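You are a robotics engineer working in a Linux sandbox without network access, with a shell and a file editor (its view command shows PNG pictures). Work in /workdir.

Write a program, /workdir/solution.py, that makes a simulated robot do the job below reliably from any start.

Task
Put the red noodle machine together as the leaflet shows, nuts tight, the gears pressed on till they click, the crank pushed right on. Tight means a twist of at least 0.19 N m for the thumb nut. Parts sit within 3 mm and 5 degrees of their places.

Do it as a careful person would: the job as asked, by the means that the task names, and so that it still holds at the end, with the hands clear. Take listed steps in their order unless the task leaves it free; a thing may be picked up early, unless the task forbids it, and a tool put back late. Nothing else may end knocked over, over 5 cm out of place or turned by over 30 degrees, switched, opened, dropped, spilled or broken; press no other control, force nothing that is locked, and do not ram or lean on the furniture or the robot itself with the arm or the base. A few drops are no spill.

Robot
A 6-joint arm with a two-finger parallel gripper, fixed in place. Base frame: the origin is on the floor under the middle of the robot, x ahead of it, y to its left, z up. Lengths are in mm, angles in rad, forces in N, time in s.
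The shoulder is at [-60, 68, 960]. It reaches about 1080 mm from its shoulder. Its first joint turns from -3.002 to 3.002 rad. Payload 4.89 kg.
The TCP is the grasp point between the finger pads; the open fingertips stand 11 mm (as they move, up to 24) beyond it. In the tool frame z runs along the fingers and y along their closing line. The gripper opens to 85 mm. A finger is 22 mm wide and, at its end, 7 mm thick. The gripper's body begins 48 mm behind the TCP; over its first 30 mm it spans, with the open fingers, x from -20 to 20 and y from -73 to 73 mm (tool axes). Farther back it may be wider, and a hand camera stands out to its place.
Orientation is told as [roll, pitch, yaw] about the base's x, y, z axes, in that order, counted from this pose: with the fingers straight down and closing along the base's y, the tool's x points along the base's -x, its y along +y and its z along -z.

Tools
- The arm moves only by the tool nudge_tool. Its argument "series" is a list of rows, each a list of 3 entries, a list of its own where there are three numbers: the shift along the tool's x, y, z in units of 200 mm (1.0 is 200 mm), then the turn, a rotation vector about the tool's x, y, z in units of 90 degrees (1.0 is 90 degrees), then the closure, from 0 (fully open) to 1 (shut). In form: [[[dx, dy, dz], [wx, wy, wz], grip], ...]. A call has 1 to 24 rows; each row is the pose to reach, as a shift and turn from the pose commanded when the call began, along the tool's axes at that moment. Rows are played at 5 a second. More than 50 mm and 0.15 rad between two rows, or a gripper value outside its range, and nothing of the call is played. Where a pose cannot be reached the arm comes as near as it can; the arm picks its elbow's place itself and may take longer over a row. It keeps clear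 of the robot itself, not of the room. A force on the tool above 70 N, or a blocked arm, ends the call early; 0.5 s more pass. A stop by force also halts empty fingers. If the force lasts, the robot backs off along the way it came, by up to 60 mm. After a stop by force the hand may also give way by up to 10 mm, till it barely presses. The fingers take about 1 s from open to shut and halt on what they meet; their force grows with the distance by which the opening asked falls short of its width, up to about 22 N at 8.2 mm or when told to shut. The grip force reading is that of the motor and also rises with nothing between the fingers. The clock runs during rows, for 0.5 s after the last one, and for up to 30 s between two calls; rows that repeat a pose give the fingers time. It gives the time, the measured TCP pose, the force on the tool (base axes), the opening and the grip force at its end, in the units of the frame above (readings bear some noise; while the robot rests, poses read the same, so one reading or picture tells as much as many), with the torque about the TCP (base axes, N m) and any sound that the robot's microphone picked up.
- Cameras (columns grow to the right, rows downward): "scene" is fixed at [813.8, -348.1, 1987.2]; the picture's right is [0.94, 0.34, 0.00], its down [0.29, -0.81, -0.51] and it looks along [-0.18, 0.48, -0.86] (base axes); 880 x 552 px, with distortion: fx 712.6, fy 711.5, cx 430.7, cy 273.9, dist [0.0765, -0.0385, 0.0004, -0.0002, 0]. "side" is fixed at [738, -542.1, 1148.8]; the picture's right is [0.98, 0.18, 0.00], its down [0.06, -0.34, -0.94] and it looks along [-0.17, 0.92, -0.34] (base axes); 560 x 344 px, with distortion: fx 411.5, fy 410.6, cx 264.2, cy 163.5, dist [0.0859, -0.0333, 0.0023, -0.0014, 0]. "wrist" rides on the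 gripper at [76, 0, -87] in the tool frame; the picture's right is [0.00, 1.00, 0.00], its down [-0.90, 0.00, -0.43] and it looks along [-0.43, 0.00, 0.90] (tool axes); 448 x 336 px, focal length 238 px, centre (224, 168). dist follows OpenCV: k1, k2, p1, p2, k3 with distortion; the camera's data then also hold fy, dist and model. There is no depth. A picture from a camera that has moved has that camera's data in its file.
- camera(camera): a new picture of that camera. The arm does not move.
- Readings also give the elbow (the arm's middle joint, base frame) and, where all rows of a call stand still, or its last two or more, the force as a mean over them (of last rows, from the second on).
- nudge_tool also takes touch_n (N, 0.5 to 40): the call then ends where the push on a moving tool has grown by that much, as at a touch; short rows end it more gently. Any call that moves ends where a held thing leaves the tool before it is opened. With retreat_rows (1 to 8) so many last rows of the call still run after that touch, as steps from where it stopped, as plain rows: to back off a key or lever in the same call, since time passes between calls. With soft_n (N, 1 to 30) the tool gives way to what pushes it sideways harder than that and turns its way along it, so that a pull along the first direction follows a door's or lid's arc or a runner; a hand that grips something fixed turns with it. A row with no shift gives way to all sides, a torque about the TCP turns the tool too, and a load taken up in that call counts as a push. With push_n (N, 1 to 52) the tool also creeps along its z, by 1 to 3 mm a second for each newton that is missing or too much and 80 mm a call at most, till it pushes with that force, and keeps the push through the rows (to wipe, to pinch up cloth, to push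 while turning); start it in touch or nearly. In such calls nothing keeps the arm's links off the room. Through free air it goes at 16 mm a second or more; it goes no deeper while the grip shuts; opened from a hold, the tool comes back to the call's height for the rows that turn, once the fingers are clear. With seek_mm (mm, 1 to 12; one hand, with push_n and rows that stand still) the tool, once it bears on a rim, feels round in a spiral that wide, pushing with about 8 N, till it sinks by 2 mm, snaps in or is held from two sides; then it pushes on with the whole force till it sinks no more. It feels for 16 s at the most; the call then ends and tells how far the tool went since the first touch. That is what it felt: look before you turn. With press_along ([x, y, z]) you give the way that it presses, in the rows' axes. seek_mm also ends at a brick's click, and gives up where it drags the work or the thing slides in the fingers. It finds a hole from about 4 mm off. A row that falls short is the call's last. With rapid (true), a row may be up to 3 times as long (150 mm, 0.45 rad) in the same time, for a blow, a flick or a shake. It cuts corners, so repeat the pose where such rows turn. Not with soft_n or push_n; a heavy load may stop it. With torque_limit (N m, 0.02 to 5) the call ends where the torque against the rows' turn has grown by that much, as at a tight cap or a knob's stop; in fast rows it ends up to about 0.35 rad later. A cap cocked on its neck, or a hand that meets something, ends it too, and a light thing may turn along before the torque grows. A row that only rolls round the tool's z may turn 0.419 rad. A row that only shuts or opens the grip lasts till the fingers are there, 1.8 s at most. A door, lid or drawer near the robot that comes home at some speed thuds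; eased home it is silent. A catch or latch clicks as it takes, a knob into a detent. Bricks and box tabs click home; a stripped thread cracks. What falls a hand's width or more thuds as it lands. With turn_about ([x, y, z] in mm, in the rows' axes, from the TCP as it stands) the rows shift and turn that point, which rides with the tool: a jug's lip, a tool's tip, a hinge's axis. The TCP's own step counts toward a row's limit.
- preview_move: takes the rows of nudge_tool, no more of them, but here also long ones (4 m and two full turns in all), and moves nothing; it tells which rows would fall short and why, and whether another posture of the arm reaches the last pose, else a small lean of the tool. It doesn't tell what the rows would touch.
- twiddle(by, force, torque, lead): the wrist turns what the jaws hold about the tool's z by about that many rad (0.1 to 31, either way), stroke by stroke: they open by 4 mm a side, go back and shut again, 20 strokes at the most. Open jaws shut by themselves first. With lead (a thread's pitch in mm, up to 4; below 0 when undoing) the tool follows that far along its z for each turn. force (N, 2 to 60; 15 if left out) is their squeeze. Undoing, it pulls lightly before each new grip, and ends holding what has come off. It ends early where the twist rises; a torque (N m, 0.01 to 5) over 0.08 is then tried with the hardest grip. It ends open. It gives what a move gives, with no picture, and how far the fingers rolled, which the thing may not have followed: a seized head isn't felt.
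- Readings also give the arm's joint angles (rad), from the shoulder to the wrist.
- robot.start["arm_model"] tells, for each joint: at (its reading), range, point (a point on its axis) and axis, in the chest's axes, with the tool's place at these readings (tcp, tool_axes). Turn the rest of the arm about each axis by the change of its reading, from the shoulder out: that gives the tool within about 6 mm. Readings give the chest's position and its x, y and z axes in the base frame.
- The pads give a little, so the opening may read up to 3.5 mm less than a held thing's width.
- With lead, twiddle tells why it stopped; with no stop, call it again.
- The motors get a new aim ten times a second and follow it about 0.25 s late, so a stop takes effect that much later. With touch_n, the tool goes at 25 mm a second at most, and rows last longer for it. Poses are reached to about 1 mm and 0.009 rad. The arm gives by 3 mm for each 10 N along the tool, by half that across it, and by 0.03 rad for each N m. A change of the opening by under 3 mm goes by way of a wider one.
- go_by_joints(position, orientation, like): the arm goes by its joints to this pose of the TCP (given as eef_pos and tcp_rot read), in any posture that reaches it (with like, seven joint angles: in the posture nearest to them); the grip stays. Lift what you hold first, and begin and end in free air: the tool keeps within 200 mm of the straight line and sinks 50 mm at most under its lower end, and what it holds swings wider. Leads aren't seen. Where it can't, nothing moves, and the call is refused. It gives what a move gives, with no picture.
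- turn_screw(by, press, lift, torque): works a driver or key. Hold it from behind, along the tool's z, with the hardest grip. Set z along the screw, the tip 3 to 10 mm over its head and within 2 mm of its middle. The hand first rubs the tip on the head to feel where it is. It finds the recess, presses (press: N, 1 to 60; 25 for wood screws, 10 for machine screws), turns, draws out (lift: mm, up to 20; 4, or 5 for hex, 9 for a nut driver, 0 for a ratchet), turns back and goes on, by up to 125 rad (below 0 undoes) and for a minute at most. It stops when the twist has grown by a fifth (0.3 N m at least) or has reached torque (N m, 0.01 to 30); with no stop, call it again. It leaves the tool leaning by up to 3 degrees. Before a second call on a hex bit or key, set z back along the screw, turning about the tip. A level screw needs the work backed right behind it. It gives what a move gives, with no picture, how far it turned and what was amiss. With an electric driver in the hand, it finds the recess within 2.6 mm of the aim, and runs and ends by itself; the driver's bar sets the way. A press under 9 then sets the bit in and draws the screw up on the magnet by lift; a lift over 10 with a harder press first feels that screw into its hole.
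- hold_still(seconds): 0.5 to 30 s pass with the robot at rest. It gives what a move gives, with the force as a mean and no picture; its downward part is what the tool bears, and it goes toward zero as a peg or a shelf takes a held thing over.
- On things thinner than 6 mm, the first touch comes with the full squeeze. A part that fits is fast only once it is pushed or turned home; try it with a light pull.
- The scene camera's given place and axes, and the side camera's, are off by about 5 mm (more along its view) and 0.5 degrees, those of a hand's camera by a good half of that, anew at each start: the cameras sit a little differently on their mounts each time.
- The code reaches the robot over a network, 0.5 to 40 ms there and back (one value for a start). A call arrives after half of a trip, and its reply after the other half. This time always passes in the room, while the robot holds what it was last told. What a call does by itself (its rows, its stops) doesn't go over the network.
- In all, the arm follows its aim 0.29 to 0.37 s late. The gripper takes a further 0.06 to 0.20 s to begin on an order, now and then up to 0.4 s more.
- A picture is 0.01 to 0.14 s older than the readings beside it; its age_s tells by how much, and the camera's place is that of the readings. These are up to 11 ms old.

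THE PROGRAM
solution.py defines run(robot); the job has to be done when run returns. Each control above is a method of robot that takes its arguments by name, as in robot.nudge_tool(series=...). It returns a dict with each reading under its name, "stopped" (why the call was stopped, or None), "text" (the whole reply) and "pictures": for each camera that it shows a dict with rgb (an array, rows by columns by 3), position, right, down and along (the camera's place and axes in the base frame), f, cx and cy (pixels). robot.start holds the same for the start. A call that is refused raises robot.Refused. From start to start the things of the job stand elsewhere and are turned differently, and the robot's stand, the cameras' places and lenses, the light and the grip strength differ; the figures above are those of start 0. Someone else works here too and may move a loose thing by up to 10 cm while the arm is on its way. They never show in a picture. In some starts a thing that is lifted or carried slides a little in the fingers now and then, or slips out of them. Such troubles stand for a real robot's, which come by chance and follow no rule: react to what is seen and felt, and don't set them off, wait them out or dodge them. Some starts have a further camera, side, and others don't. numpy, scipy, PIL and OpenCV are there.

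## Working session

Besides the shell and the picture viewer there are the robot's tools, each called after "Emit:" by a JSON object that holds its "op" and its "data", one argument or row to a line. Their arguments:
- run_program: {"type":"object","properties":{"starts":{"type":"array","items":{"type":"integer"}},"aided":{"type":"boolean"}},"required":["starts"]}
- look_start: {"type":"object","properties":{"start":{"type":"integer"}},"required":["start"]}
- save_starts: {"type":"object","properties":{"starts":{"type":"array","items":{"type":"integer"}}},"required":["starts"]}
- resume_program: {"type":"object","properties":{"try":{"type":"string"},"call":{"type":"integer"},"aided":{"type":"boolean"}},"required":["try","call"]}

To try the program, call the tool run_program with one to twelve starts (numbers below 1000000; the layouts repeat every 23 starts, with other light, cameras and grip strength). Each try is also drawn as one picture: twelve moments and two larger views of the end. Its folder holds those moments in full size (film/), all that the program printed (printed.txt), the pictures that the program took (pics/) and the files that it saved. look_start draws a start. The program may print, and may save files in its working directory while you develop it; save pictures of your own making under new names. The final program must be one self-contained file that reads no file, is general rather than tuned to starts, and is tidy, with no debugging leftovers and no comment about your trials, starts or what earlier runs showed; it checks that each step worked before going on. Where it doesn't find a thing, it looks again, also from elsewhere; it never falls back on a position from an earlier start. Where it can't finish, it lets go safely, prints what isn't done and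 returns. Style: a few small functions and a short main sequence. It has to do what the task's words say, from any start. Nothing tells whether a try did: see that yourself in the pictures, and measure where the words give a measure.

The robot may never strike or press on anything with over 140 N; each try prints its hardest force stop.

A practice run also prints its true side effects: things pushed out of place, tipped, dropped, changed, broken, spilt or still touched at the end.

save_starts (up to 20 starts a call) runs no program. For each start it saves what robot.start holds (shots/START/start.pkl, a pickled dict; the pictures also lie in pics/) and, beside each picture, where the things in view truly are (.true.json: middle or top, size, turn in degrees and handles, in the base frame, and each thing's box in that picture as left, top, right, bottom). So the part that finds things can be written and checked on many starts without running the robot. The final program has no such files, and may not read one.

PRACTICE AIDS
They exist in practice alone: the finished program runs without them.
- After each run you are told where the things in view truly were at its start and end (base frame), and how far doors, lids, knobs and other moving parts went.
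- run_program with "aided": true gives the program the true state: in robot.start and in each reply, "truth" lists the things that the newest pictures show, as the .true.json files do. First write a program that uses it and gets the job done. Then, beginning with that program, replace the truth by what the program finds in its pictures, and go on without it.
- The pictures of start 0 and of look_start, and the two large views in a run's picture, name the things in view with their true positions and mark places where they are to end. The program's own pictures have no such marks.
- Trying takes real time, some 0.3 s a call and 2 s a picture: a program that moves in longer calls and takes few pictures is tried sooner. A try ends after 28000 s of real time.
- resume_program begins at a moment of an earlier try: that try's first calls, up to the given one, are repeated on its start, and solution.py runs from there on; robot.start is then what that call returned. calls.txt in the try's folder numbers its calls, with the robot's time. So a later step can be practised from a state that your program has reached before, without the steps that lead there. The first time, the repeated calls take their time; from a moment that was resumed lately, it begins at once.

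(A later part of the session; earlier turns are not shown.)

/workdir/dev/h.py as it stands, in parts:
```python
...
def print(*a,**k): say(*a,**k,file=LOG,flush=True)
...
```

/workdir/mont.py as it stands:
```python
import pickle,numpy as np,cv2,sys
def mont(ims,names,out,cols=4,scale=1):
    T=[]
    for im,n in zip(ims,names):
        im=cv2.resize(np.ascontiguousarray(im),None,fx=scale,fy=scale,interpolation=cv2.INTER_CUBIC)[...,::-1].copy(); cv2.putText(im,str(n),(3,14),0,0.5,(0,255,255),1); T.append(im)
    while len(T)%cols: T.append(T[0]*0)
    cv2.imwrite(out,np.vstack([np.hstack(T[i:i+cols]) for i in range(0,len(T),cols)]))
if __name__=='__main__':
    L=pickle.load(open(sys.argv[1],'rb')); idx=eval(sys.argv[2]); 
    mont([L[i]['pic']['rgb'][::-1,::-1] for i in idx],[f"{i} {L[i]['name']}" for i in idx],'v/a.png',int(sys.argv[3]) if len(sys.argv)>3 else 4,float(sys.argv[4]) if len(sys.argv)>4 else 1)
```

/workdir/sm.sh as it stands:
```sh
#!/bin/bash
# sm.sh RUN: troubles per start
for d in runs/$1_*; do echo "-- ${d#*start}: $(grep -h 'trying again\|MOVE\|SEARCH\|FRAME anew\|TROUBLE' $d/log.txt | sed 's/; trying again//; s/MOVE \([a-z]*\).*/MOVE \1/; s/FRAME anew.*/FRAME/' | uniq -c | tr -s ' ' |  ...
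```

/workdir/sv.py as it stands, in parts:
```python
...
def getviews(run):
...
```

Emit:
{"op": "run_program", "data": {
  "starts": [30,36,37,25,39,43,45,34,41,42,44,63]
}}

```text
start 30: the program ran to its end; ended at 2516 s after 1338 calls; force stops 0; side effects: none; picture: runs/022_start30/film.png
truly, at the start (base frame, mm): machine frame middle [585.0, -331.0, 808.0], turned -136.0 degrees; roller wiper middle [826.0, -79.0, 762.0], turned -137.0 degrees; roller wiper middle [849.0, -104.0, 762.0], turned -137.0 degrees; drive roller middle [760.0, -18.0, 764.0], turned -47.0 degrees; smooth roller middle [704.0, 59.0, 764.0], turned -47.0 degrees; ribbed roller middle [801.0, -44.0, 764.0], turned -47.0 degrees; ribbed roller middle [737.0, 24.0, 764.0], turned -47.0 degrees; bearing bar middle [601.0, -599.0, 758.0], turned 22.0 degrees; bearing bar middle [492.0, -722.0, 758.0], turned -41.0 degrees; hopper middle [887.0, -144.0, 764.0], turned -137.0 degrees; gear guard middle [413.0, -247.0, 791.0], turned -72.0 degrees; crank middle [411.0, -623.0, 754.0], turned -45.0 degrees; gear middle [327.0, -439.0, 765.0], turned 166.0 degrees; gear middle [359.0, -471.0, 765.0], turned 165.0 degrees; gear middle [391.0, -503.0, 765.0], turned 169.0 degrees; gear middle [422.0, -535.0, 765.0], turned -169.0 degrees
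truly, at the end (base frame, mm): machine frame middle [585.0, -331.0, 808.0], turned -136.0 degrees; roller wiper middle [541.0, -309.0, 803.0], turned 44.0 degrees; roller wiper middle [607.0, -376.0, 803.0], turned 44.0 degrees; drive roller middle [537.0, -312.0, 834.0], turned -46.0 degrees; smooth roller middle [566.0, -325.0, 834.0], turned -46.0 degrees; ribbed roller middle [589.0, -350.0, 834.0], turned -46.0 degrees; ribbed roller middle [611.0, -372.0, 834.0], turned -46.0 degrees; bearing bar middle [621.0, -296.0, 857.0], turned 44.0 degrees; bearing bar middle [525.0, -389.0, 857.0], turned 44.0 degrees; hopper middle [887.0, -144.0, 764.0], turned -137.0 degrees; gear guard middle [413.0, -247.0, 791.0], turned -72.0 degrees; crank middle [411.0, -623.0, 754.0], turned -45.0 degrees; gear middle [327.0, -439.0, 765.0], turned 166.0 degrees; gear middle [359.0, -471.0, 765.0], turned 166.0 degrees; gear middle [391.0, -503.0, 765.0], turned 172.0 degrees; gear middle [422.0, -535.0, 765.0], turned -150.0 degrees
TROUBLE the thumb nut could not be put in 11
cpu 228

start 36: the program ran to its end; ended at 2054 s after 814 calls; force stops 0; side effects: none; picture: runs/022_start36/film.png
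truly, at the start (base frame, mm): machine frame middle [746.0, -112.0, 808.0], turned -44.0 degrees; roller wiper middle [797.0, 184.0, 762.0], turned -88.0 degrees; roller wiper middle [831.0, 186.0, 762.0], turned -88.0 degrees; drive roller middle [708.0, 176.0, 764.0], turned 2.0 degrees; smooth roller middle [613.0, 183.0, 764.0], turned 2.0 degrees; ribbed roller middle [754.0, 189.0, 764.0], turned 2.0 degrees; ribbed roller middle [660.0, 185.0, 764.0], turned 2.0 degrees; bearing bar middle [788.0, -317.0, 762.0], turned -81.0 degrees; bearing bar middle [780.0, -368.0, 762.0], turned -90.0 degrees; hopper middle [886.0, 188.0, 764.0], turned -88.0 degrees; gear guard middle [738.0, -512.0, 795.0], turned -90.0 degrees; crank middle [881.0, -500.0, 754.0], turned 0.0 degrees; gear middle [692.0, -429.0, 765.0], turned -142.0 degrees; gear middle [737.0, -429.0, 765.0], turned -142.0 degrees; gear middle [782.0, -429.0, 765.0], turned -142.0 degrees; gear middle [827.0, -429.0, 765.0], turned -142.0 degrees
truly, at the end (base frame, mm): machine frame middle [746.0, -112.0, 808.0], turned -44.0 degrees; roller wiper middle [725.0, -157.0, 803.0], turned 136.0 degrees; roller wiper middle [791.0, -90.0, 803.0], turned 136.0 degrees; drive roller middle [728.0, -160.0, 834.0], turned -134.0 degrees; smooth roller middle [742.0, -131.0, 834.0], turned 46.0 degrees; ribbed roller middle [786.0, -85.0, 834.0], turned 46.0 degrees; ribbed roller middle [765.0, -107.0, 834.0], turned 46.0 degrees; bearing bar middle [806.0, -170.0, 857.0], turned -44.0 degrees; bearing bar middle [709.0, -77.0, 857.0], turned 136.0 degrees; hopper middle [735.0, -145.0, 874.0], turned -44.0 degrees; gear guard middle [686.0, -52.0, 805.0], turned -44.0 degrees; crank middle [806.0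, -236.0, 804.0], turned 139.0 degrees; gear middle [730.0, -30.0, 834.0], turned 46.0 degrees; gear middle [708.0, -52.0, 834.0], turned 46.0 degrees; gear middle [685.0, -76.0, 834.0], turned 46.0 degrees; gear middle [663.0, -97.0, 834.0], turned -134.0 degrees
cpu 164

start 37: the program ran to its end; ended at 1834 s after 753 calls; force stops 0; side effects: none; picture: runs/022_start37/film.png
truly, at the start (base frame, mm): machine frame middle [689.0, -105.0, 808.0], turned 107.0 degrees; roller wiper middle [739.0, 206.0, 762.0], turned -88.0 degrees; roller wiper middle [773.0, 208.0, 762.0], turned -88.0 degrees; drive roller middle [650.0, 198.0, 764.0], turned 2.0 degrees; smooth roller middle [555.0, 205.0, 764.0], turned 2.0 degrees; ribbed roller middle [696.0, 211.0, 764.0], turned 2.0 degrees; ribbed roller middle [602.0, 207.0, 764.0], turned 2.0 degrees; bearing bar middle [652.0, -497.0, 762.0], turned 93.0 degrees; bearing bar middle [730.0, -368.0, 762.0], turned -90.0 degrees; hopper middle [828.0, 210.0, 764.0], turned -88.0 degrees; gear guard middle [675.0, -625.0, 791.0], turned 65.0 degrees; crank middle [831.0, -500.0, 754.0], turned 0.0 degrees; gear middle [642.0, -430.0, 765.0], turned -168.0 degrees; gear middle [687.0, -429.0, 765.0], turned -170.0 degrees; gear middle [732.0, -429.0, 765.0], turned -172.0 degrees; gear middle [777.0, -429.0, 765.0], turned -173.0 degrees
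truly, at the end (base frame, mm): machine frame middle [688.0, -105.0, 808.0], turned 107.0 degrees; roller wiper middle [728.0, -76.0, 803.0], turned -73.0 degrees; roller wiper middle [639.0, -103.0, 803.0], turned -73.0 degrees; drive roller middle [728.0, -72.0, 834.0], turned -163.0 degrees; smooth roller middle [702.0, -90.0, 834.0], turned -164.0 degrees; ribbed roller middle [669.0, -100.0, 834.0], turned -163.0 degrees; ribbed roller middle [641.0, -108.0, 834.0], turned -163.0 degrees; bearing bar middle [703.0, -153.0, 857.0], turned -73.0 degrees; bearing bar middle [664.0, -25.0, 857.0], turned 107.0 degrees; hopper middle [714.0, -80.0, 874.0], turned 107.0 degrees; gear guard middle [713.0, -185.0, 805.0], turned 107.0 degrees; crank middle [696.0, 33.0, 804.0], turned -64.0 degrees; gear middle [664.0, -184.0, 834.0], turned -163.0 degrees; gear middle [692.0, -175.0, 834.0], turned -163.0 degrees; gear middle [724.0, -166.0, 834.0], turned -164.0 degrees; gear middle [754.0, -158.0, 834.0], turned -163.0 degrees
cpu 130

start 25: the program ran to its end; ended at 1981 s after 907 calls; force stops 0; side effects: none; picture: runs/022_start25/film.png
truly, at the start (base frame, mm): machine frame middle [652.0, -255.0, 808.0], turned -164.0 degrees; roller wiper middle [742.0, 37.0, 762.0], turned -90.0 degrees; roller wiper middle [776.0, 36.0, 762.0], turned -90.0 degrees; drive roller middle [653.0, 32.0, 764.0], turned 0.0 degrees; smooth roller middle [559.0, 44.0, 764.0], turned 0.0 degrees; ribbed roller middle [700.0, 43.0, 764.0], turned 0.0 degrees; ribbed roller middle [606.0, 43.0, 764.0], turned 0.0 degrees; bearing bar middle [745.0, -501.0, 762.0], turned 94.0 degrees; bearing bar middle [720.0, -408.0, 758.0], turned -89.0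 degrees; hopper middle [976.0, 109.0, 760.0], turned -67.0 degrees; gear guard middle [706.0, -710.0, 791.0], turned 77.0 degrees; crank middle [831.0, -650.0, 754.0], turned 0.0 degrees; gear middle [642.0, -579.0, 765.0], turned -142.0 degrees; gear middle [687.0, -579.0, 765.0], turned -143.0 degrees; gear middle [732.0, -579.0, 765.0], turned -145.0 degrees; gear middle [777.0, -579.0, 765.0], turned -141.0 degrees
truly, at the end (base frame, mm): machine frame middle [652.0, -255.0, 808.0], turned -164.0 degrees; roller wiper middle [650.0, -305.0, 803.0], turned -164.0 degrees; drive roller middle [620.0, -215.0, 834.0], turned -74.0 degrees; smooth roller middle [638.0, -241.0, 834.0], turned -74.0 degrees; ribbed roller middle [647.0, -274.0, 834.0], turned -74.0 degrees; ribbed roller middle [655.0, -302.0, 834.0], turned -74.0 degrees; bearing bar middle [572.0, -278.0, 857.0], turned 16.0 degrees; bearing bar middle [702.0, -241.0, 857.0], turned 16.0 degrees; hopper middle [628.0, -228.0, 874.0], turned -164.0 degrees; gear guard middle [733.0, -231.0, 805.0], turned -164.0 degrees; crank middle [514.0, -245.0, 804.0], turned 14.0 degrees; gear middle [723.0, -252.0, 834.0], turned -74.0 degrees; gear middle [714.0, -220.0, 834.0], turned -74.0 degrees; gear middle [707.0, -190.0, 834.0], turned -74.0 degrees; gear middle [731.0, -280.0, 834.0], turned -74.0 degrees; thumb nut middle [681.0, -171.0, 871.0], turned -91.0 degrees
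cpu 148

start 39: the program ran to its end; ended at 1878 s after 775 calls; force stops 0; side effects: none; picture: runs/022_start39/film.png
truly, at the start (base frame, mm): machine frame middle [684.0, 308.0, 808.0], turned -59.0 degrees; roller wiper middle [522.0, 552.0, 762.0], turned -46.0 degrees; roller wiper middle [546.0, 576.0, 762.0], turned -46.0 degrees; drive roller middle [461.0, 486.0, 764.0], turned 44.0 degrees; smooth roller middle [386.0, 429.0, 764.0], turned 44.0 degrees; ribbed roller middle [487.0, 527.0, 764.0], turned 44.0 degrees; ribbed roller middle [420.0, 462.0, 764.0], turned 44.0 degrees; bearing bar middle [897.0, 235.0, 762.0], turned -37.0 degrees; bearing bar middle [728.0, 120.0, 758.0], turned -43.0 degrees; hopper middle [585.0, 614.0, 764.0], turned -46.0 degrees; gear guard middle [955.0, 18.0, 795.0], turned -45.0 degrees; crank middle [1047.0, 128.0, 754.0], turned 45.0 degrees; gear middle [864.0, 44.0, 765.0], turned -24.0 degrees; gear middle [895.0, 76.0, 765.0], turned -27.0 degrees; gear middle [927.0, 108.0, 765.0], turned -31.0 degrees; gear middle [959.0, 140.0, 765.0], turned -32.0 degrees
truly, at the end (base frame, mm): machine frame middle [684.0, 308.0, 808.0], turned -59.0 degrees; roller wiper middle [652.0, 270.0, 803.0], turned 121.0 degrees; roller wiper middle [734.0, 318.0, 803.0], turned -59.0 degrees; drive roller middle [654.0, 267.0, 834.0], turned -149.0 degrees; smooth roller middle [675.0, 291.0, 834.0], turned 31.0 degrees; ribbed roller middle [704.0, 308.0, 834.0], turned 31.0 degrees; ribbed roller middle [730.0, 324.0, 834.0], turned 31.0 degrees; bearing bar middle [727.0, 237.0, 857.0], turned -59.0 degrees; bearing bar middle [659.0, 352.0, 857.0], turned 121.0 degrees; hopper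 middle [664.0, 278.0, 874.0], turned -59.0 degrees; gear guard middle [640.0, 381.0, 805.0], turned -59.0 degrees; crank middle [711.0, 173.0, 804.0], turned 123.0 degrees; gear middle [689.0, 391.0, 834.0], turned 31.0 degrees; gear middle [663.0, 376.0, 834.0], turned -149.0 degrees; gear middle [634.0, 358.0, 834.0], turned 31.0 degrees; gear middle [608.0, 344.0, 834.0], turned -149.0 degrees
cpu 206

start 43: the program ran to its end; ended at 2216 s after 920 calls; force stops 0; side effects: none; picture: runs/022_start43/film.png
truly, at the start (base frame, mm): machine frame middle [764.0, -63.0, 808.0], turned -4.0 degrees; roller wiper middle [752.0, 202.0, 762.0], turned -87.0 degrees; roller wiper middle [786.0, 204.0, 762.0], turned -87.0 degrees; drive roller middle [663.0, 192.0, 764.0], turned 3.0 degrees; smooth roller middle [569.0, 198.0, 764.0], turned 3.0 degrees; ribbed roller middle [709.0, 206.0, 764.0], turned 3.0 degrees; ribbed roller middle [616.0, 201.0, 764.0], turned 3.0 degrees; bearing bar middle [599.0, -104.0, 758.0], turned -5.0 degrees; bearing bar middle [796.0, -266.0, 760.0], turned -147.0 degrees; hopper middle [1023.0, 171.0, 760.0], turned -103.0 degrees; gear guard middle [688.0, -512.0, 795.0], turned -90.0 degrees; crank middle [831.0, -500.0, 754.0], turned 0.0 degrees; gear middle [642.0, -429.0, 765.0], turned -148.0 degrees; gear middle [687.0, -429.0, 765.0], turned -151.0 degrees; gear middle [732.0, -429.0, 765.0], turned -151.0 degrees; gear middle [777.0, -429.0, 765.0], turned -152.0 degrees
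truly, at the end (base frame, mm): machine frame middle [764.0, -63.0, 808.0], turned -4.0 degrees; roller wiper middle [778.0, -112.0, 803.0], turned -4.0 degrees; roller wiper middle [784.0, -18.0, 803.0], turned 176.0 degrees; drive roller middle [781.0, -112.0, 834.0], turned -94.0 degrees; smooth roller middle [773.0, -81.0, 834.0], turned 86.0 degrees; ribbed roller middle [775.0, -47.0, 834.0], turned 86.0 degrees; ribbed roller middle [777.0, -17.0, 834.0], turned 86.0 degrees; bearing bar middle [847.0, -68.0, 857.0], turned 176.0 degrees; bearing bar middle [712.0, -60.0, 857.0], turned -4.0 degrees; hopper middle [778.0, -95.0, 874.0], turned 176.0 degrees; gear guard middle [680.0, -57.0, 805.0], turned -4.0 degrees; crank middle [891.0, -119.0, 804.0], turned 171.0 degrees; gear middle [699.0, -12.0, 834.0], turned 86.0 degrees; gear middle [691.0, -106.0, 834.0], turned -94.0 degrees; thumb nut middle [718.0, 12.0, 871.0], turned -138.0 degrees; thumb nut middle [852.0, 3.0, 871.0], turned 6.0 degrees
cpu 206

start 45: the program ran to its end; ended at 3637 s after 631 calls; force stops 0; side effects: none; picture: runs/022_start45/film.png
truly, at the start (base frame, mm): machine frame middle [463.0, 348.0, 808.0], turned -129.0 degrees; roller wiper middle [373.0, 600.0, 762.0], turned -45.0 degrees; roller wiper middle [397.0, 623.0, 762.0], turned -45.0 degrees; drive roller middle [312.0, 533.0, 764.0], turned 45.0 degrees; smooth roller middle [238.0, 475.0, 764.0], turned 45.0 degrees; ribbed roller middle [338.0, 574.0, 764.0], turned 45.0 degrees; ribbed roller middle [271.0, 508.0, 764.0], turned 45.0 degrees; bearing bar middle [764.0, 350.0, 761.0], turned 47.0 degrees; bearing bar middle [891.0, 1.0, 758.0], turned 126.0 degrees;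 hopper middle [529.0, 811.0, 760.0], turned -65.0 degrees; gear guard middle [998.0, 354.0, 791.0], turned 65.0 degrees; crank middle [906.0, 199.0, 754.0], turned 45.0 degrees; gear middle [722.0, 115.0, 765.0], turned -98.0 degrees; gear middle [754.0, 147.0, 765.0], turned -98.0 degrees; gear middle [786.0, 179.0, 765.0], turned -98.0 degrees; gear middle [818.0, 210.0, 765.0], turned -98.0 degrees
truly, at the end (base frame, mm): machine frame middle [463.0, 348.0, 808.0], turned -129.0 degrees; roller wiper middle [417.0, 366.0, 803.0], turned 51.0 degrees; roller wiper middle [490.0, 306.0, 803.0], turned -129.0 degrees; drive roller middle [413.0, 361.0, 834.0], turned -39.0 degrees; smooth roller middle [444.0, 351.0, 834.0], turned -39.0 degrees; ribbed roller middle [494.0, 311.0, 834.0], turned -39.0 degrees; ribbed roller middle [470.0, 330.0, 834.0], turned -39.0 degrees; bearing bar middle [411.0, 284.0, 857.0], turned -129.0 degrees; bearing bar middle [495.0, 388.0, 857.0], turned -129.0 degrees; hopper middle [529.0, 811.0, 760.0], turned -65.0 degrees; gear guard middle [998.0, 354.0, 791.0], turned 65.0 degrees; crank middle [906.0, 199.0, 754.0], turned 45.0 degrees; gear middle [722.0, 115.0, 765.0], turned -105.0 degrees; gear middle [754.0, 147.0, 765.0], turned -105.0 degrees; gear middle [786.0, 179.0, 765.0], turned -105.0 degrees; gear middle [818.0, 210.0, 765.0], turned -105.0 degrees
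TROUBLE the thumb nut could not be put in 11
cpu 120

start 34: the program ran to its end; ended at 1922 s after 825 calls; force stops 0; side effects: none; picture: runs/022_start34/film.png
truly, at the start (base frame, mm): machine frame middle [355.0, -630.0, 808.0], turned -29.0 degrees; roller wiper middle [582.0, -401.0, 762.0], turned -139.0 degrees; roller wiper middle [604.0, -427.0, 762.0], turned -139.0 degrees; drive roller middle [519.0, -337.0, 764.0], turned -49.0 degrees; smooth roller middle [466.0, -258.0, 764.0], turned -49.0 degrees; ribbed roller middle [559.0, -365.0, 764.0], turned -49.0 degrees; ribbed roller middle [497.0, -294.0, 764.0], turned -49.0 degrees; bearing bar middle [216.0, -745.0, 762.0], turned -135.0 degrees; bearing bar middle [286.0, -875.0, 761.0], turned -127.0 degrees; hopper middle [640.0, -468.0, 764.0], turned -139.0 degrees; gear guard middle [142.0, -748.0, 795.0], turned -142.0 degrees; crank middle [163.0, -941.0, 754.0], turned -45.0 degrees; gear middle [79.0, -757.0, 765.0], turned -47.0 degrees; gear middle [111.0, -789.0, 765.0], turned -48.0 degrees; gear middle [143.0, -821.0, 765.0], turned -49.0 degrees; gear middle [175.0, -853.0, 765.0], turned -50.0 degrees
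truly, at the end (base frame, mm): machine frame middle [355.0, -630.0, 808.0], turned -29.0 degrees; roller wiper middle [348.0, -679.0, 803.0], turned 151.0 degrees; roller wiper middle [392.0, -596.0, 803.0], turned -29.0 degrees; drive roller middle [351.0, -681.0, 834.0], turned -118.0 degrees; smooth roller middle [356.0, -650.0, 834.0], turned 61.0 degrees; ribbed roller middle [387.0, -593.0, 834.0], turned 61.0 degrees; ribbed roller middle [372.0, -620.0, 834.0], turned 61.0 degrees; bearing bar middle [311.0, -605.0, 857.0], turned 151.0 degrees; bearing bar middle [428.0, -670.0, 857.0], turned 152.0 degrees; hopper middle [354.0, -665.0, 874.0], turned 152.0 degrees; gear guard middle [281.0, -590.0, 805.0], turned -29.0 degrees; crank middle [448.0, -733.0, 804.0], turned 131.0 degrees; gear middle [317.0, -556.0, 834.0], turned 61.0 degrees; gear middle [303.0, -582.0, 834.0], turned 62.0 degrees; gear middle [287.0, -612.0, 834.0], turned 61.0 degrees; gear middle [271.0, -638.0, 834.0], turned -118.0 degrees
cpu 149

start 41: the program ran to its end; ended at 3390 s after 1219 calls; force stops 0; side effects: none; picture: runs/022_start41/film.png
truly, at the start (base frame, mm): machine frame middle [589.0, -206.0, 808.0], turned 78.0 degrees; roller wiper middle [690.0, 84.0, 762.0], turned -90.0 degrees; roller wiper middle [724.0, 84.0, 762.0], turned -90.0 degrees; drive roller middle [600.0, 80.0, 764.0], turned 0.0 degrees; smooth roller middle [506.0, 92.0, 764.0], turned 0.0 degrees; ribbed roller middle [647.0, 91.0, 764.0], turned 0.0 degrees; ribbed roller middle [553.0, 92.0, 764.0], turned 0.0 degrees; bearing bar middle [734.0, -433.0, 762.0], turned -75.0 degrees; bearing bar middle [752.0, -243.0, 758.0], turned 165.0 degrees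; hopper middle [779.0, 84.0, 764.0], turned -90.0 degrees; gear guard middle [628.0, -696.0, 791.0], turned 110.0 degrees; crank middle [781.0, -600.0, 754.0], turned 0.0 degrees; gear middle [592.0, -529.0, 765.0], turned -168.0 degrees; gear middle [637.0, -529.0, 765.0], turned -170.0 degrees; gear middle [682.0, -529.0, 765.0], turned -171.0 degrees; gear middle [727.0, -529.0, 765.0], turned -171.0 degrees
truly, at the end (base frame, mm): machine frame middle [589.0, -206.0, 808.0], turned 78.0 degrees; roller wiper middle [638.0, -200.0, 803.0], turned 78.0 degrees; roller wiper middle [546.0, -182.0, 803.0], turned 78.0 degrees; drive roller middle [639.0, -194.0, 834.0], turned 168.0 degrees; smooth roller middle [608.0, -199.0, 834.0], turned 168.0 degrees; ribbed roller middle [574.0, -192.0, 834.0], turned 168.0 degrees; ribbed roller middle [545.0, -186.0, 834.0], turned 168.0 degrees; bearing bar middle [606.0, -124.0, 857.0], turned 79.0 degrees; bearing bar middle [578.0, -256.0, 857.0], turned 78.0 degrees; hopper middle [779.0, 84.0, 764.0], turned -90.0 degrees; gear guard middle [592.0, -443.0, 758.0], turned 103.0 degrees; crank middle [781.0, -599.0, 754.0], turned 0.0 degrees; gear middle [529.0, -264.0, 834.0], turned 168.0 degrees; gear middle [558.0, -270.0, 834.0], turned -12.0 degrees; gear middle [592.0, -277.0, 834.0], turned 168.0 degrees; gear middle [621.0, -283.0, 834.0], turned -14.0 degrees
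TROUBLE the guard could not be put in 16
cpu 230

start 42: the program ran to its end; ended at 2049 s after 921 calls; force stops 0; side effects: none; picture: runs/022_start42/film.png
truly, at the start (base frame, mm): machine frame middle [758.0, -215.0, 808.0], turned -176.0 degrees; roller wiper middle [801.0, 50.0, 762.0], turned -95.0 degrees; roller wiper middle [835.0, 47.0, 762.0], turned -95.0 degrees; drive roller middle [712.0, 53.0, 764.0], turned -5.0 degrees; smooth roller middle [619.0, 73.0, 764.0], turned -5.0 degrees; ribbed roller middle [759.0, 60.0, 764.0], turned -5.0 degrees; ribbed roller middle [666.0, 69.0, 764.0], turned -5.0 degrees; bearing bar middle [801.0, -450.0, 762.0], turned 80.0 degrees; bearing bar middle [593.0, -265.0, 758.0], turned -11.0 degrees; hopper middle [890.0, 42.0, 764.0], turned -95.0 degrees; gear guard middle [739.0, -710.0, 791.0], turned 64.0 degrees; crank middle [881.0, -600.0, 754.0], turned 0.0 degrees; gear middle [692.0, -529.0, 765.0], turned -142.0 degrees; gear middle [737.0, -529.0, 765.0], turned -142.0 degrees; gear middle [782.0, -529.0, 765.0], turned -142.0 degrees; gear middle [827.0, -529.0, 765.0], turned -142.0 degrees
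truly, at the end (base frame, mm): machine frame middle [759.0, -215.0, 808.0], turned -176.0 degrees; roller wiper middle [739.0, -170.0, 803.0], turned 4.0 degrees; roller wiper middle [746.0, -263.0, 803.0], turned -176.0 degrees; drive roller middle [735.0, -170.0, 834.0], turned 94.0 degrees; smooth roller middle [747.0, -199.0, 834.0], turned -86.0 degrees; ribbed roller middle [752.0, -263.0, 834.0], turned -86.0 degrees; ribbed roller middle [750.0, -233.0, 834.0], turned -86.0 degrees; bearing bar middle [809.0, -211.0, 857.0], turned 4.0 degrees; bearing bar middle [676.0, -222.0, 857.0], turned 4.0 degrees; hopper middle [741.0, -184.0, 874.0], turned 5.0 degrees; gear guard middle [843.0, -209.0, 805.0], turned -175.0 degrees; crank middle [625.0, -178.0, 804.0], turned -2.0 degrees; gear middle [829.0, -227.0, 834.0], turned -86.0 degrees; gear middle [826.0, -193.0, 834.0], turned -86.0 degrees; gear middle [825.0, -163.0, 834.0], turned 94.0 degrees; gear middle [831.0, -257.0, 834.0], turned -86.0 degrees
cpu 164

start 44: the program ran to its end; ended at 1757 s after 736 calls; force stops 0; side effects: none; picture: runs/022_start44/film.png
truly, at the start (base frame, mm): machine frame middle [659.0, -431.0, 808.0], turned 158.0 degrees; roller wiper middle [916.0, -207.0, 762.0], turned -140.0 degrees; roller wiper middle [938.0, -234.0, 762.0], turned -140.0 degrees; drive roller middle [855.0, -142.0, 764.0], turned -50.0 degrees; smooth roller middle [804.0, -62.0, 764.0], turned -50.0 degrees; ribbed roller middle [894.0, -171.0, 764.0], turned -50.0 degrees; ribbed roller middle [834.0, -98.0, 764.0], turned -50.0 degrees; bearing bar middle [556.0, -599.0, 762.0], turned -127.0 degrees; bearing bar middle [503.0, -600.0, 762.0],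 turned -135.0 degrees; hopper middle [973.0, -276.0, 764.0], turned -140.0 degrees; gear guard middle [372.0, -672.0, 795.0], turned -135.0 degrees; crank middle [482.0, -764.0, 754.0], turned -45.0 degrees; gear middle [398.0, -581.0, 765.0], turned 173.0 degrees; gear middle [430.0, -613.0, 765.0], turned 173.0 degrees; gear middle [461.0, -645.0, 765.0], turned 174.0 degrees; gear middle [493.0, -676.0, 765.0], turned 174.0 degrees
truly, at the end (base frame, mm): machine frame middle [659.0, -431.0, 808.0], turned 158.0 degrees; roller wiper middle [662.0, -382.0, 803.0], turned 158.0 degrees; roller wiper middle [628.0, -469.0, 803.0], turned 158.0 degrees; drive roller middle [658.0, -380.0, 834.0], turned 68.0 degrees; smooth roller middle [656.0, -412.0, 834.0], turned -112.0 degrees; ribbed roller middle [633.0, -471.0, 834.0], turned -111.0 degrees; ribbed roller middle [644.0, -443.0, 834.0], turned -112.0 degrees; bearing bar middle [582.0, -400.0, 857.0], turned -21.0 degrees; bearing bar middle [706.0, -450.0, 857.0], turned -22.0 degrees; hopper middle [657.0, -396.0, 874.0], turned 158.0 degrees; gear guard middle [738.0, -463.0, 805.0], turned 159.0 degrees; crank middle [556.0, -339.0, 804.0], turned -11.0 degrees; gear middle [706.0, -500.0, 834.0], turned -111.0 degrees; gear middle [717.0, -472.0, 834.0], turned -111.0 degrees; gear middle [729.0, -441.0, 834.0], turned -112.0 degrees; gear middle [742.0, -413.0, 834.0], turned 68.0 degrees
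cpu 139

start 63: the program ran to its end; ended at 2569 s after 1191 calls; force stops 0; side effects: none; picture: runs/022_start63/film.png
truly, at the start (base frame, mm): machine frame middle [748.0, -267.0, 808.0], turned -110.0 degrees; roller wiper middle [804.0, 58.0, 762.0], turned -92.0 degrees; roller wiper middle [838.0, 57.0, 762.0], turned -92.0 degrees; drive roller middle [715.0, 56.0, 764.0], turned -2.0 degrees; smooth roller middle [621.0, 71.0, 764.0], turned -2.0 degrees; ribbed roller middle [762.0, 66.0, 764.0], turned -2.0 degrees; ribbed roller middle [668.0, 69.0, 764.0], turned -2.0 degrees; bearing bar middle [794.0, -413.0, 747.0], turned 86.0 degrees; bearing bar middle [578.0, -461.0, 758.0], turned -10.0 degrees; hopper middle [886.0, -1.0, 764.0], turned 89.0 degrees; gear guard middle [738.0, -662.0, 795.0], turned -90.0 degrees; crank middle [881.0, -650.0, 754.0], turned 0.0 degrees; gear middle [692.0, -579.0, 765.0], turned -144.0 degrees; gear middle [737.0, -579.0, 765.0], turned -136.0 degrees; gear middle [782.0, -579.0, 765.0], turned -135.0 degrees; gear middle [827.0, -579.0, 765.0], turned -134.0 degrees
truly, at the end (base frame, mm): machine frame middle [748.0, -267.0, 808.0], turned -110.0 degrees; roller wiper middle [699.0, -265.0, 803.0], turned 70.0 degrees; roller wiper middle [787.0, -297.0, 803.0], turned -110.0 degrees; drive roller middle [697.0, -269.0, 834.0], turned -20.0 degrees; smooth roller middle [729.0, -270.0, 834.0], turned -20.0 degrees; ribbed roller middle [761.0, -282.0, 834.0], turned 160.0 degrees; ribbed roller middle [789.0, -292.0, 834.0], turned 160.0 degrees; bearing bar middle [766.0, -219.0, 857.0], turned 70.0 degrees; bearing bar middle [720.0, -344.0, 857.0], turned -110.0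 degrees; hopper middle [713.0, -270.0, 874.0], turned 70.0 degrees; gear guard middle [778.0, -187.0, 805.0], turned -110.0 degrees; crank middle [660.0, -372.0, 804.0], turned 63.0 degrees; gear middle [756.0, -196.0, 834.0], turned -20.0 degrees; gear middle [728.0, -184.0, 834.0], turned -20.0 degrees; thumb nut middle [652.0, -320.0, 871.0], turned 132.0 degrees; thumb nut middle [787.0, -369.0, 871.0], turned -159.0 degrees
cpu 297
```

```bash
cd /workdir && ./sm.sh 022
```

```text
-- 25:  1 MOVE guard| 1 MOVE crank| == 19 call 906 cpu 148
-- 30:  1 there is no good way to grip the drive roller| 1 the thumb nut is not where it was| 1 the fingers met something at the thumb nut| 1 SEARCH thumb nut None [-280. 110. 5. 2. 3. 105.] 0.77 0.26| 1 SEARCH thumb nut 0 [-279. 110. 4. 0. 0. 105.] 0.61 0.27| 1 SEARCH thumb nut 50 [-279. 110. 5. -3. -1. -137.] 0.72 0.28| 1 no thumb nut was found| 1 SEARCH thumb nut None [-279. 110. 4. 0. 0. 112.] 0.75 0.27| 1 SEARCH thumb nut 0 [-279. 110. 4. -0. -0. -144.] 0.58 0.24| 1 SEARCH thumb nut 50 [-279. 110. 4. -0. -0. -111.] 0.67 0.23| 1 no thumb nut was found| 1 SEARCH thumb nut None [-279. 110. 4. -0. 0 == 11 call 473 cpu 164
-- 34:  1 MOVE guard| == 19 call 824 cpu 149
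-- 36:  1 the part slipped out of the fingers| 1 SEARCH bar None [-254. -0. 28. 1. 1. 93.] 0.68 0.68| 1 FRAME| == 19 call 813 cpu 164
-- 37:  == 19 call 752 cpu 130
-- 39:  1 there is no good way to grip the drive roller| 1 the crank is not where it was| 1 SEARCH crank None [-329. -37. 14. 0. 0. 177.] 0.51 0.54| == 19 call 774 cpu 206
-- 41:  1 the part slipped out of the fingers| 3 no guard was found| 1 SEARCH guard 50 [-261. 73. 18. 2. 2. 102.] 0.27 0.18| 2 no guard was found| 1 TROUBLE the guard could not be put in| == 16h call 686 cpu 126
-- 42:  1 the thumb nut is not where it was| 1 SEARCH thumb nut None [-510. 114. 0. 0. 0. -145.] 0.77 0.73| 1 MOVE guard| 1 MOVE crank| == 19 call 920 cpu 164
-- 43:  1 the fingers met something at the thumb nut| 1 the thumb nut cannot be gripped as it lies| 1 MOVE guard| 1 FRAME| 1 the crank is not where it was| 1 SEARCH crank None [-346. -62. 14. -0. 0. 180.] 0.56 0.52| 1 FRAME| == 19 call 919 cpu 206
-- 44:  == 19 call 735 cpu 139
-- 45:  1 the part slipped out of the fingers| 1 SEARCH thumb nut None [-106. 229. -4. 4. -3. 170.] 0.62 0.62| 1 TROUBLE the thumb nut could not be put in| == 11h call 515 cpu 117
-- 63:  1 there is no good way to grip the drive roller| 2 MOVE bar| 1 the bar is not where it was| 1 SEARCH bar None [559. 102. 7. 71. -71. -67.] 0.50 0.59| 2 MOVE bar| 1 MOVE guard| 1 MOVE crank| == 19 call 1190 cpu 297
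```

```bash
cd /workdir && for n in 30; do sed -n '/== 11 call/,$p' runs/022_start$n/log.txt | cut -c1-170 | head -24; done; echo; sed -n '/== 11 call/,$p' runs/022_start45/log.txt | cut -c1-200 | head -50; echo; sed -n '/== 16 call/,$p' runs/022_start41/log.txt | cut -c1-200 | head -30
```

```text
== 11 call 473 cpu 164
  SEARCH thumb nut None [-280.  110.    5.    2.    3.  105.] 0.77 0.26
  SEARCH thumb nut 0 [-279.  110.    4.    0.    0.  105.] 0.61 0.27
  SEARCH thumb nut 50 [-279.  110.    5.   -3.   -1. -137.] 0.72 0.28
no thumb nut was found; trying again
  SEARCH thumb nut None [-279.  110.    4.    0.    0.  112.] 0.75 0.27
  SEARCH thumb nut 0 [-279.  110.    4.   -0.   -0. -144.] 0.58 0.24
  SEARCH thumb nut 50 [-279.  110.    4.   -0.   -0. -111.] 0.67 0.23
no thumb nut was found; trying again
  SEARCH thumb nut None [-279.  110.    4.   -0.    0. -140.] 0.77 0.29
  SEARCH thumb nut 0 [-279.  110.    4.   -0.    0.  130.] 0.53 0.23
  SEARCH thumb nut 50 [-279.  110.    4.   -0.    0.   32.] 0.67 0.24
no thumb nut was found; trying again
  SEARCH thumb nut None [-279.  110.    4.    0.    0.  114.] 0.76 0.26
  SEARCH thumb nut 0 [-279.  110.    4.   -0.    0.   19.] 0.57 0.26
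  SEARCH thumb nut 50 [-279.  110.    4.    0.   -0.   24.] 0.71 0.25
no thumb nut was found; trying again
  SEARCH thumb nut None [-280.  110.    5.   -5.    0. -157.] 0.76 0.28
  SEARCH thumb nut 0 [-279.  110.    4.    0.    0.  162.] 0.56 0.23
  SEARCH thumb nut 50 [-279.  110.    4.   -0.    0.  -42.] 0.67 0.22
no thumb nut was found; trying again
  SEARCH thumb nut None [-279.  110.    4.    0.    0.  150.] 0.77 0.26
  SEARCH thumb nut 0 [-279.  110.    4.    0.   -0.  -60.] 0.57 0.25
  SEARCH thumb nut 50 [-279.  110.    4.   -0.    0.  105.] 0.71 0.25

== 11 call 472 cpu 114
  SEARCH thumb nut None [-106.  229.   -4.    4.   -3.  170.] 0.62 0.62
   confirm thumb nut [0.1 0.4 4.2] z -0.0 0.45 0.41 [-0.  -0.1  0. ]
  take thumb nut tilt 0 cost 0.00 (25.8, 39.8)
   confirm thumb nut [-0. -0. -4.] z -4.0 0.46 0.47 [0. 0. 0.]
   #515 held [-0.  0. -0. -0. -0. -0.] 9 [-0.   0.   0.  -0.  -0.4  0. ] 10 w25.2
== 11h call 515 cpu 117
   #518 held [ 0. -0.  0. -0.  0.  0.] 2 [-3.7 -0.   0.1 -0.   0.   0. ] 3 w25.2
      frame [ 0.  -0.2 -0.2] 0.52
   #521 held [-0.  0. -0. -0. -0.  0.] 1 [-0.2  0.  -0.  -0.  -0.  -0. ] 3 w25.2
  at thumb nut [-0.3  0.1  4.1 -0.  -0.2  0.4] tilt 0 short 5.5
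  pushed [-0.3  0.1  4.1 -0.  -0.2  0.4] [-0.2, -0.3, -1.1] [-0.03, 0.03, 0.0]
   #531 twiddle {'by': 31, 'force': 15, 'torque': 0.26, 'lead': 1.0} F [ 0.5 -0.9  0.3] w 37.9 | mean force: [-0.24, 0.07, 0.08] fingers rolled: 18.5 strokes: 7
  twiddled [0.7 0.3 1.1]
   #533 twiddle {'by': 31, 'force': 15, 'torque': 0.26, 'lead': 1.0} F [ 0.6  0.2 -0.4] w 38.4 | mean force: [-0.09, -0.06, 0.15] fingers rolled: 15.708 strokes: 6
  twiddled [0.5 0.1 0.8]
   #535 twiddle {'by': 31, 'force': 15, 'torque': 0.26, 'lead': 1.0} F [-0.7 -1.1 -0.4] w 37.7 | mean force: [-0.01, -0.14, -0.03] fingers rolled: 15.708 strokes: 6
  twiddled [-0.  -0.9  1.3]
   #537 twiddle {'by': 31, 'force': 15, 'torque': 0.26, 'lead': 1.0} F [0.6 0.1 1. ] w 37.7 | mean force: [-0.05, 0.12, 0.06] fingers rolled: 15.708 strokes: 6
  twiddled [ 0.1 -0.3  1.5]
   #539 twiddle {'by': 31, 'force': 15, 'torque': 0.26, 'lead': 1.0} F [ 0.  -0.7 -0.4] w 37.7 | mean force: [0.21, -0.03, -0.01] fingers rolled: 15.708 strokes: 6
  twiddled [ 0.3 -0.3  0.2]
   #541 twiddle {'by': 31, 'force': 15, 'torque': 0.26, 'lead': 1.0} F [-0.8  0.8  0. ] w 37.7 | mean force: [0.16, -0.15, 0.0] fingers rolled: 15.708 strokes: 6
  twiddled [-0.2 -0.9  0.4]
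  inspect 1 [-0.9 -0.2 -1.2] 0.56
   #548 twiddle {'by': 31, 'force': 15, 'torque': 0.26, 'lead': 1.0} F [-0.4 -0.1 -0.3] w 38.9 | mean force: [-0.03, 0.06, 0.0] fingers rolled: 18.5 strokes: 7
  twiddled [ 0.2 -0.5  1.6]
   #550 twiddle {'by': 31, 'force': 15, 'torque': 0.26, 'lead': 1.0} F [ 0.5 -0.3 -0.2] w 38.6 | mean force: [-0.05, 0.12, 0.15] fingers rolled: 15.708 strokes: 6
  twiddled [-0.5  0.3  1.5]
   #552 twiddle {'by': 31, 'force': 15, 'torque': 0.26, 'lead': 1.0} F [-0.1  0.3 -1. ] w 38.6 | mean force: [-0.19, 0.13, 0.38] fingers rolled: 15.708 strokes: 6
  twiddled [ 0.1 -0.6 -0.3]
   #554 twiddle {'by': 31, 'force': 15, 'torque': 0.26, 'lead': 1.0} F [ 0.8 -0.6  1.3] w 38.1 | mean force: [-0.14, 0.12, 0.05] fingers rolled: 15.708 strokes: 6
  twiddled [ 0.5 -0.5  1.2]
   #556 twiddle {'by': 31, 'force': 15, 'torque': 0.26, 'lead': 1.0} F [ 0.2 -0.6 -0.3] w 38.1 | mean force: [-0.09, -0.16, -0.08] fingers rolled: 15.708 strokes: 6
  twiddled [-0.2 -0.8  0.2]
   #558 twiddle {'by': 31, 'force': 15, 'torque': 0.26, 'lead': 1.0} F [ 0.6 -0.6  0.5] w 38.3 | mean force: [0.2, -0.18, 0.21] fingers rolled: 15.708 strokes: 6
  twiddled [-0.4 -0.   1.6]
  inspect 1 [-1.2 -0.9 -1.2] 0.53
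   #565 twiddle {'by': 31, 'force': 15, 'torque': 0.26, 'lead': 1.0} F [-0.3  0.   0.6] w 13.7 | mean force: [0.02, -0.08, 0.83] fingers rolled: 12.217 strokes: 5 stopped: the grip shut on nothing
  twiddled [0.7 0.6 5.2]
   #568 twiddle {'by': 31, 'force': 15, 'torque': 0.26, 'lead': 1.0} F [-0.8  0.9 -0.5] w 38.8 | mean force: [0.01, 0.22, 0.05] fingers rolled: 18.85 strokes: 7
  twiddled [ 0.4 -0.2  0.2]
   #570 twiddle {'by': 31, 'force': 15, 'torque': 0.26, 'lead': 1.0} F [-0.2  0.4  0.8] w 37.8 | mean force: [0.09, -0.12, -0.11] fingers rolled: 15.708 strokes: 6
  twiddled [ 0.9  0.4 -0.4]
   #572 twiddle {'by': 31, 'force': 15, 'torque': 0.26, 'lead': 1.0} F [ 0.5 -0.5 -0.3] w 37.8 | mean force: [-0.04, -0.02, -0.17] fingers rolled: 15.708 strokes: 6
  twiddled [-0.8 -0.1  1.1]
   #574 twiddle {'by': 31, 'force': 15, 'torque': 0.26, 'lead': 1.0} F [-0.2  0.5  0.1] w 37.8 | mean force: [0.35, -0.13, -0.2] fingers rolled: 15.708 strokes: 6
  twiddled [-0.1  1.  -0. ]
   #576 twiddle {'by': 31, 'force': 15, 'torque': 0.26, 'lead': 1.0} F [0.3 0.4 0.8] w 37.8 | mean force: [-0.14, -0.04, -0.32] fingers rolled: 15.708 strokes: 6
  twiddled [-0.4  0.1  1.2]

== 16 call 669 cpu 124
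   confirm guard [-0.3  0.2  0.5] z -0.0 0.65 0.61 [-0.1 -0.  -0. ]
  take guard tilt 0 cost 0.05 (20.5, 34.5)
   confirm guard [-0.  0. -0.] z -0.1 0.65 0.64 [-0.  0. -0.]
   #686 held [0.1 0.2 0.  0.1 0.1 0.2] 111 [ 0.5  0.2 -0.2  0.1  0.   0.1] 120 w21.2
== 16h call 686 cpu 126
   #687 nudge_tool {} F [0.  1.8 0.8] w 0.0 |  heard: thud stopped in row 10: the held thing left the tool; the commanded pose is now the measured one
the part slipped out of the fingers; trying again
no guard was found; trying again
no guard was found; trying again
no guard was found; trying again
  SEARCH guard 50 [-261.   73.   18.    2.    2.  102.] 0.27 0.18
no guard was found; trying again
no guard was found; trying again
TROUBLE the guard could not be put in
```

```bash
cd /workdir && sed -n '/== 10 call/,/== 11 call/p' runs/022_start45/log.txt | cut -c1-200 | head -12; grep -n "slipped" -B8 runs/022_start45/log.txt | cut -c1-200 | head -20;  grep -n "slipped" -B8 runs/022_start36/log.txt | cut -c1-200 | head -20; python3 - <<'E'
from sv import *
V=getviews('022_start45'); print([v.call for v in V if 465<v.call<545])
V=getviews('022_start30'); print([v.call for v in V if 473<v.call<520])
V=getviews('022_start41'); print([v.call for v in V if 665<v.call<720])
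E
```

```text
== 10 call 430 cpu 113
   confirm thumb nut [ 0.4  0.3 -0.8] z 0.0 0.54 0.56 [-0.2 -0.3  0. ]
  take thumb nut tilt 0 cost 0.00 (25.8, 39.8)
   confirm thumb nut [0.3 0.1 1.1] z 1.1 0.63 0.65 [0. 0. 0.]
   #448 held [-0.  0. -0. -0.  0. -0.] 21 [-0.5 -0.   0.4 -0.  -0.2 -0. ] 25 w25.8
== 10h call 448 cpu 113
   #452 held [0.  0.1 0.  0.  0.  0. ] 12 [-1.9  0.   2.9  0.   0.3 -0. ] 17 w25.8
      frame [-0.3  0.2  0.3] 0.52
   #455 held [-0.  0.  0.  0.  0.  0.] 13 [ 0.2  0.   0.1  0.   3.3 -0. ] 18 w25.8
   #458 nudge_tool {'touch_n': 5} F [-0.9  0.   0.4] w 25.8 |  stopped in row 7: 
  at thumb nut [ 0.3  0.   7.3 -0.3  0.1 -0.1] tilt 1 short 5.5
  pushed [ 0.3 -0.   7.3 -0.4  0.1 -0.1] [-1.6, -0.7, 7.2] [0.0, 0.08, 0.02]
108-  inspect 1 [ 0.2 -0.7  1.2] 0.59
109-== 8 call 330 cpu 107
110-   confirm thumb nut [ 0.2 -0.1 -0.4] z -0.0 0.72 0.75 [ 0. -0. -0.]
111-  take thumb nut tilt 0 cost 0.00 (25.8, 39.8)
112-   confirm thumb nut [0.1 0.  0. ] z 0.0 0.71 0.72 [0.1 0.  0. ]
113-   #347 held [-0.1  0.1 -0.   0.   0.  -0. ] 18 [-0.6  0.1  0.3  0.  -0.  -0. ] 24 w25.5
114-== 8h call 347 cpu 109
115-   #348 nudge_tool {} F [-0.7 -0.1 -0.4] w 0.0 |  heard: thud stopped in row 8: the held thing left the tool; the commanded pose is now the measured one
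116:the part slipped out of the fingers; trying again
77-  at ribbed roller [ 1.7 -1.5 30.9  0.1 -0.1  0.1] tilt 45 short 0
78-  pushed [1.1 0.  0.1 0.2 0.2 0. ] [0.0, 4.5, 5.8] [0.03, 0.1, -0.09]
79-  inspect 1 [-0.  -0.2  0.6] 0.39
80-== 6 call 257 cpu 104
81-   confirm bar [ 0.4  0.4 -1. ] z 27.1 0.56 0.65 [0.  0.1 0. ]
82-  take bar tilt 0 cost 0.00 (14, 28)
83-   confirm bar [-0.5 -0.3  2. ] z 29.1 0.54 0.57 [ 0.   0.4 -0. ]
84-   #272 nudge_tool {} F [ 0.1  0.4 -0.2] w 0.0 |  stopped in row 7: the held thing left the tool; the commanded pose is now the measured one
85:the part slipped out of the fingers; trying again
[472, 476, 479, 482, 486, 489, 492, 496, 499, 502, 505, 511, 515, 518, 521, 544]
[477, 480, 483, 487, 490, 493, 497, 500, 504, 507, 510, 513, 516, 519]
[669, 673, 676, 682, 686, 694, 697, 700, 704, 707, 710, 713, 716, 719]
```

```bash
cd /workdir && python3 sv.py 022_start45 "[489,496,502,511,518,544]" 3 0.8 0 && cp v/a.png v/b.png && python3 sv.py 022_start41 "[682,686,694,697,700,704]" 3 0.8 0 && cp v/a.png v/c.png && python3 sv.py 022_start30 "[477,480,490,493,497,500]" 3 0.8 0
```

```text
(no output)
```

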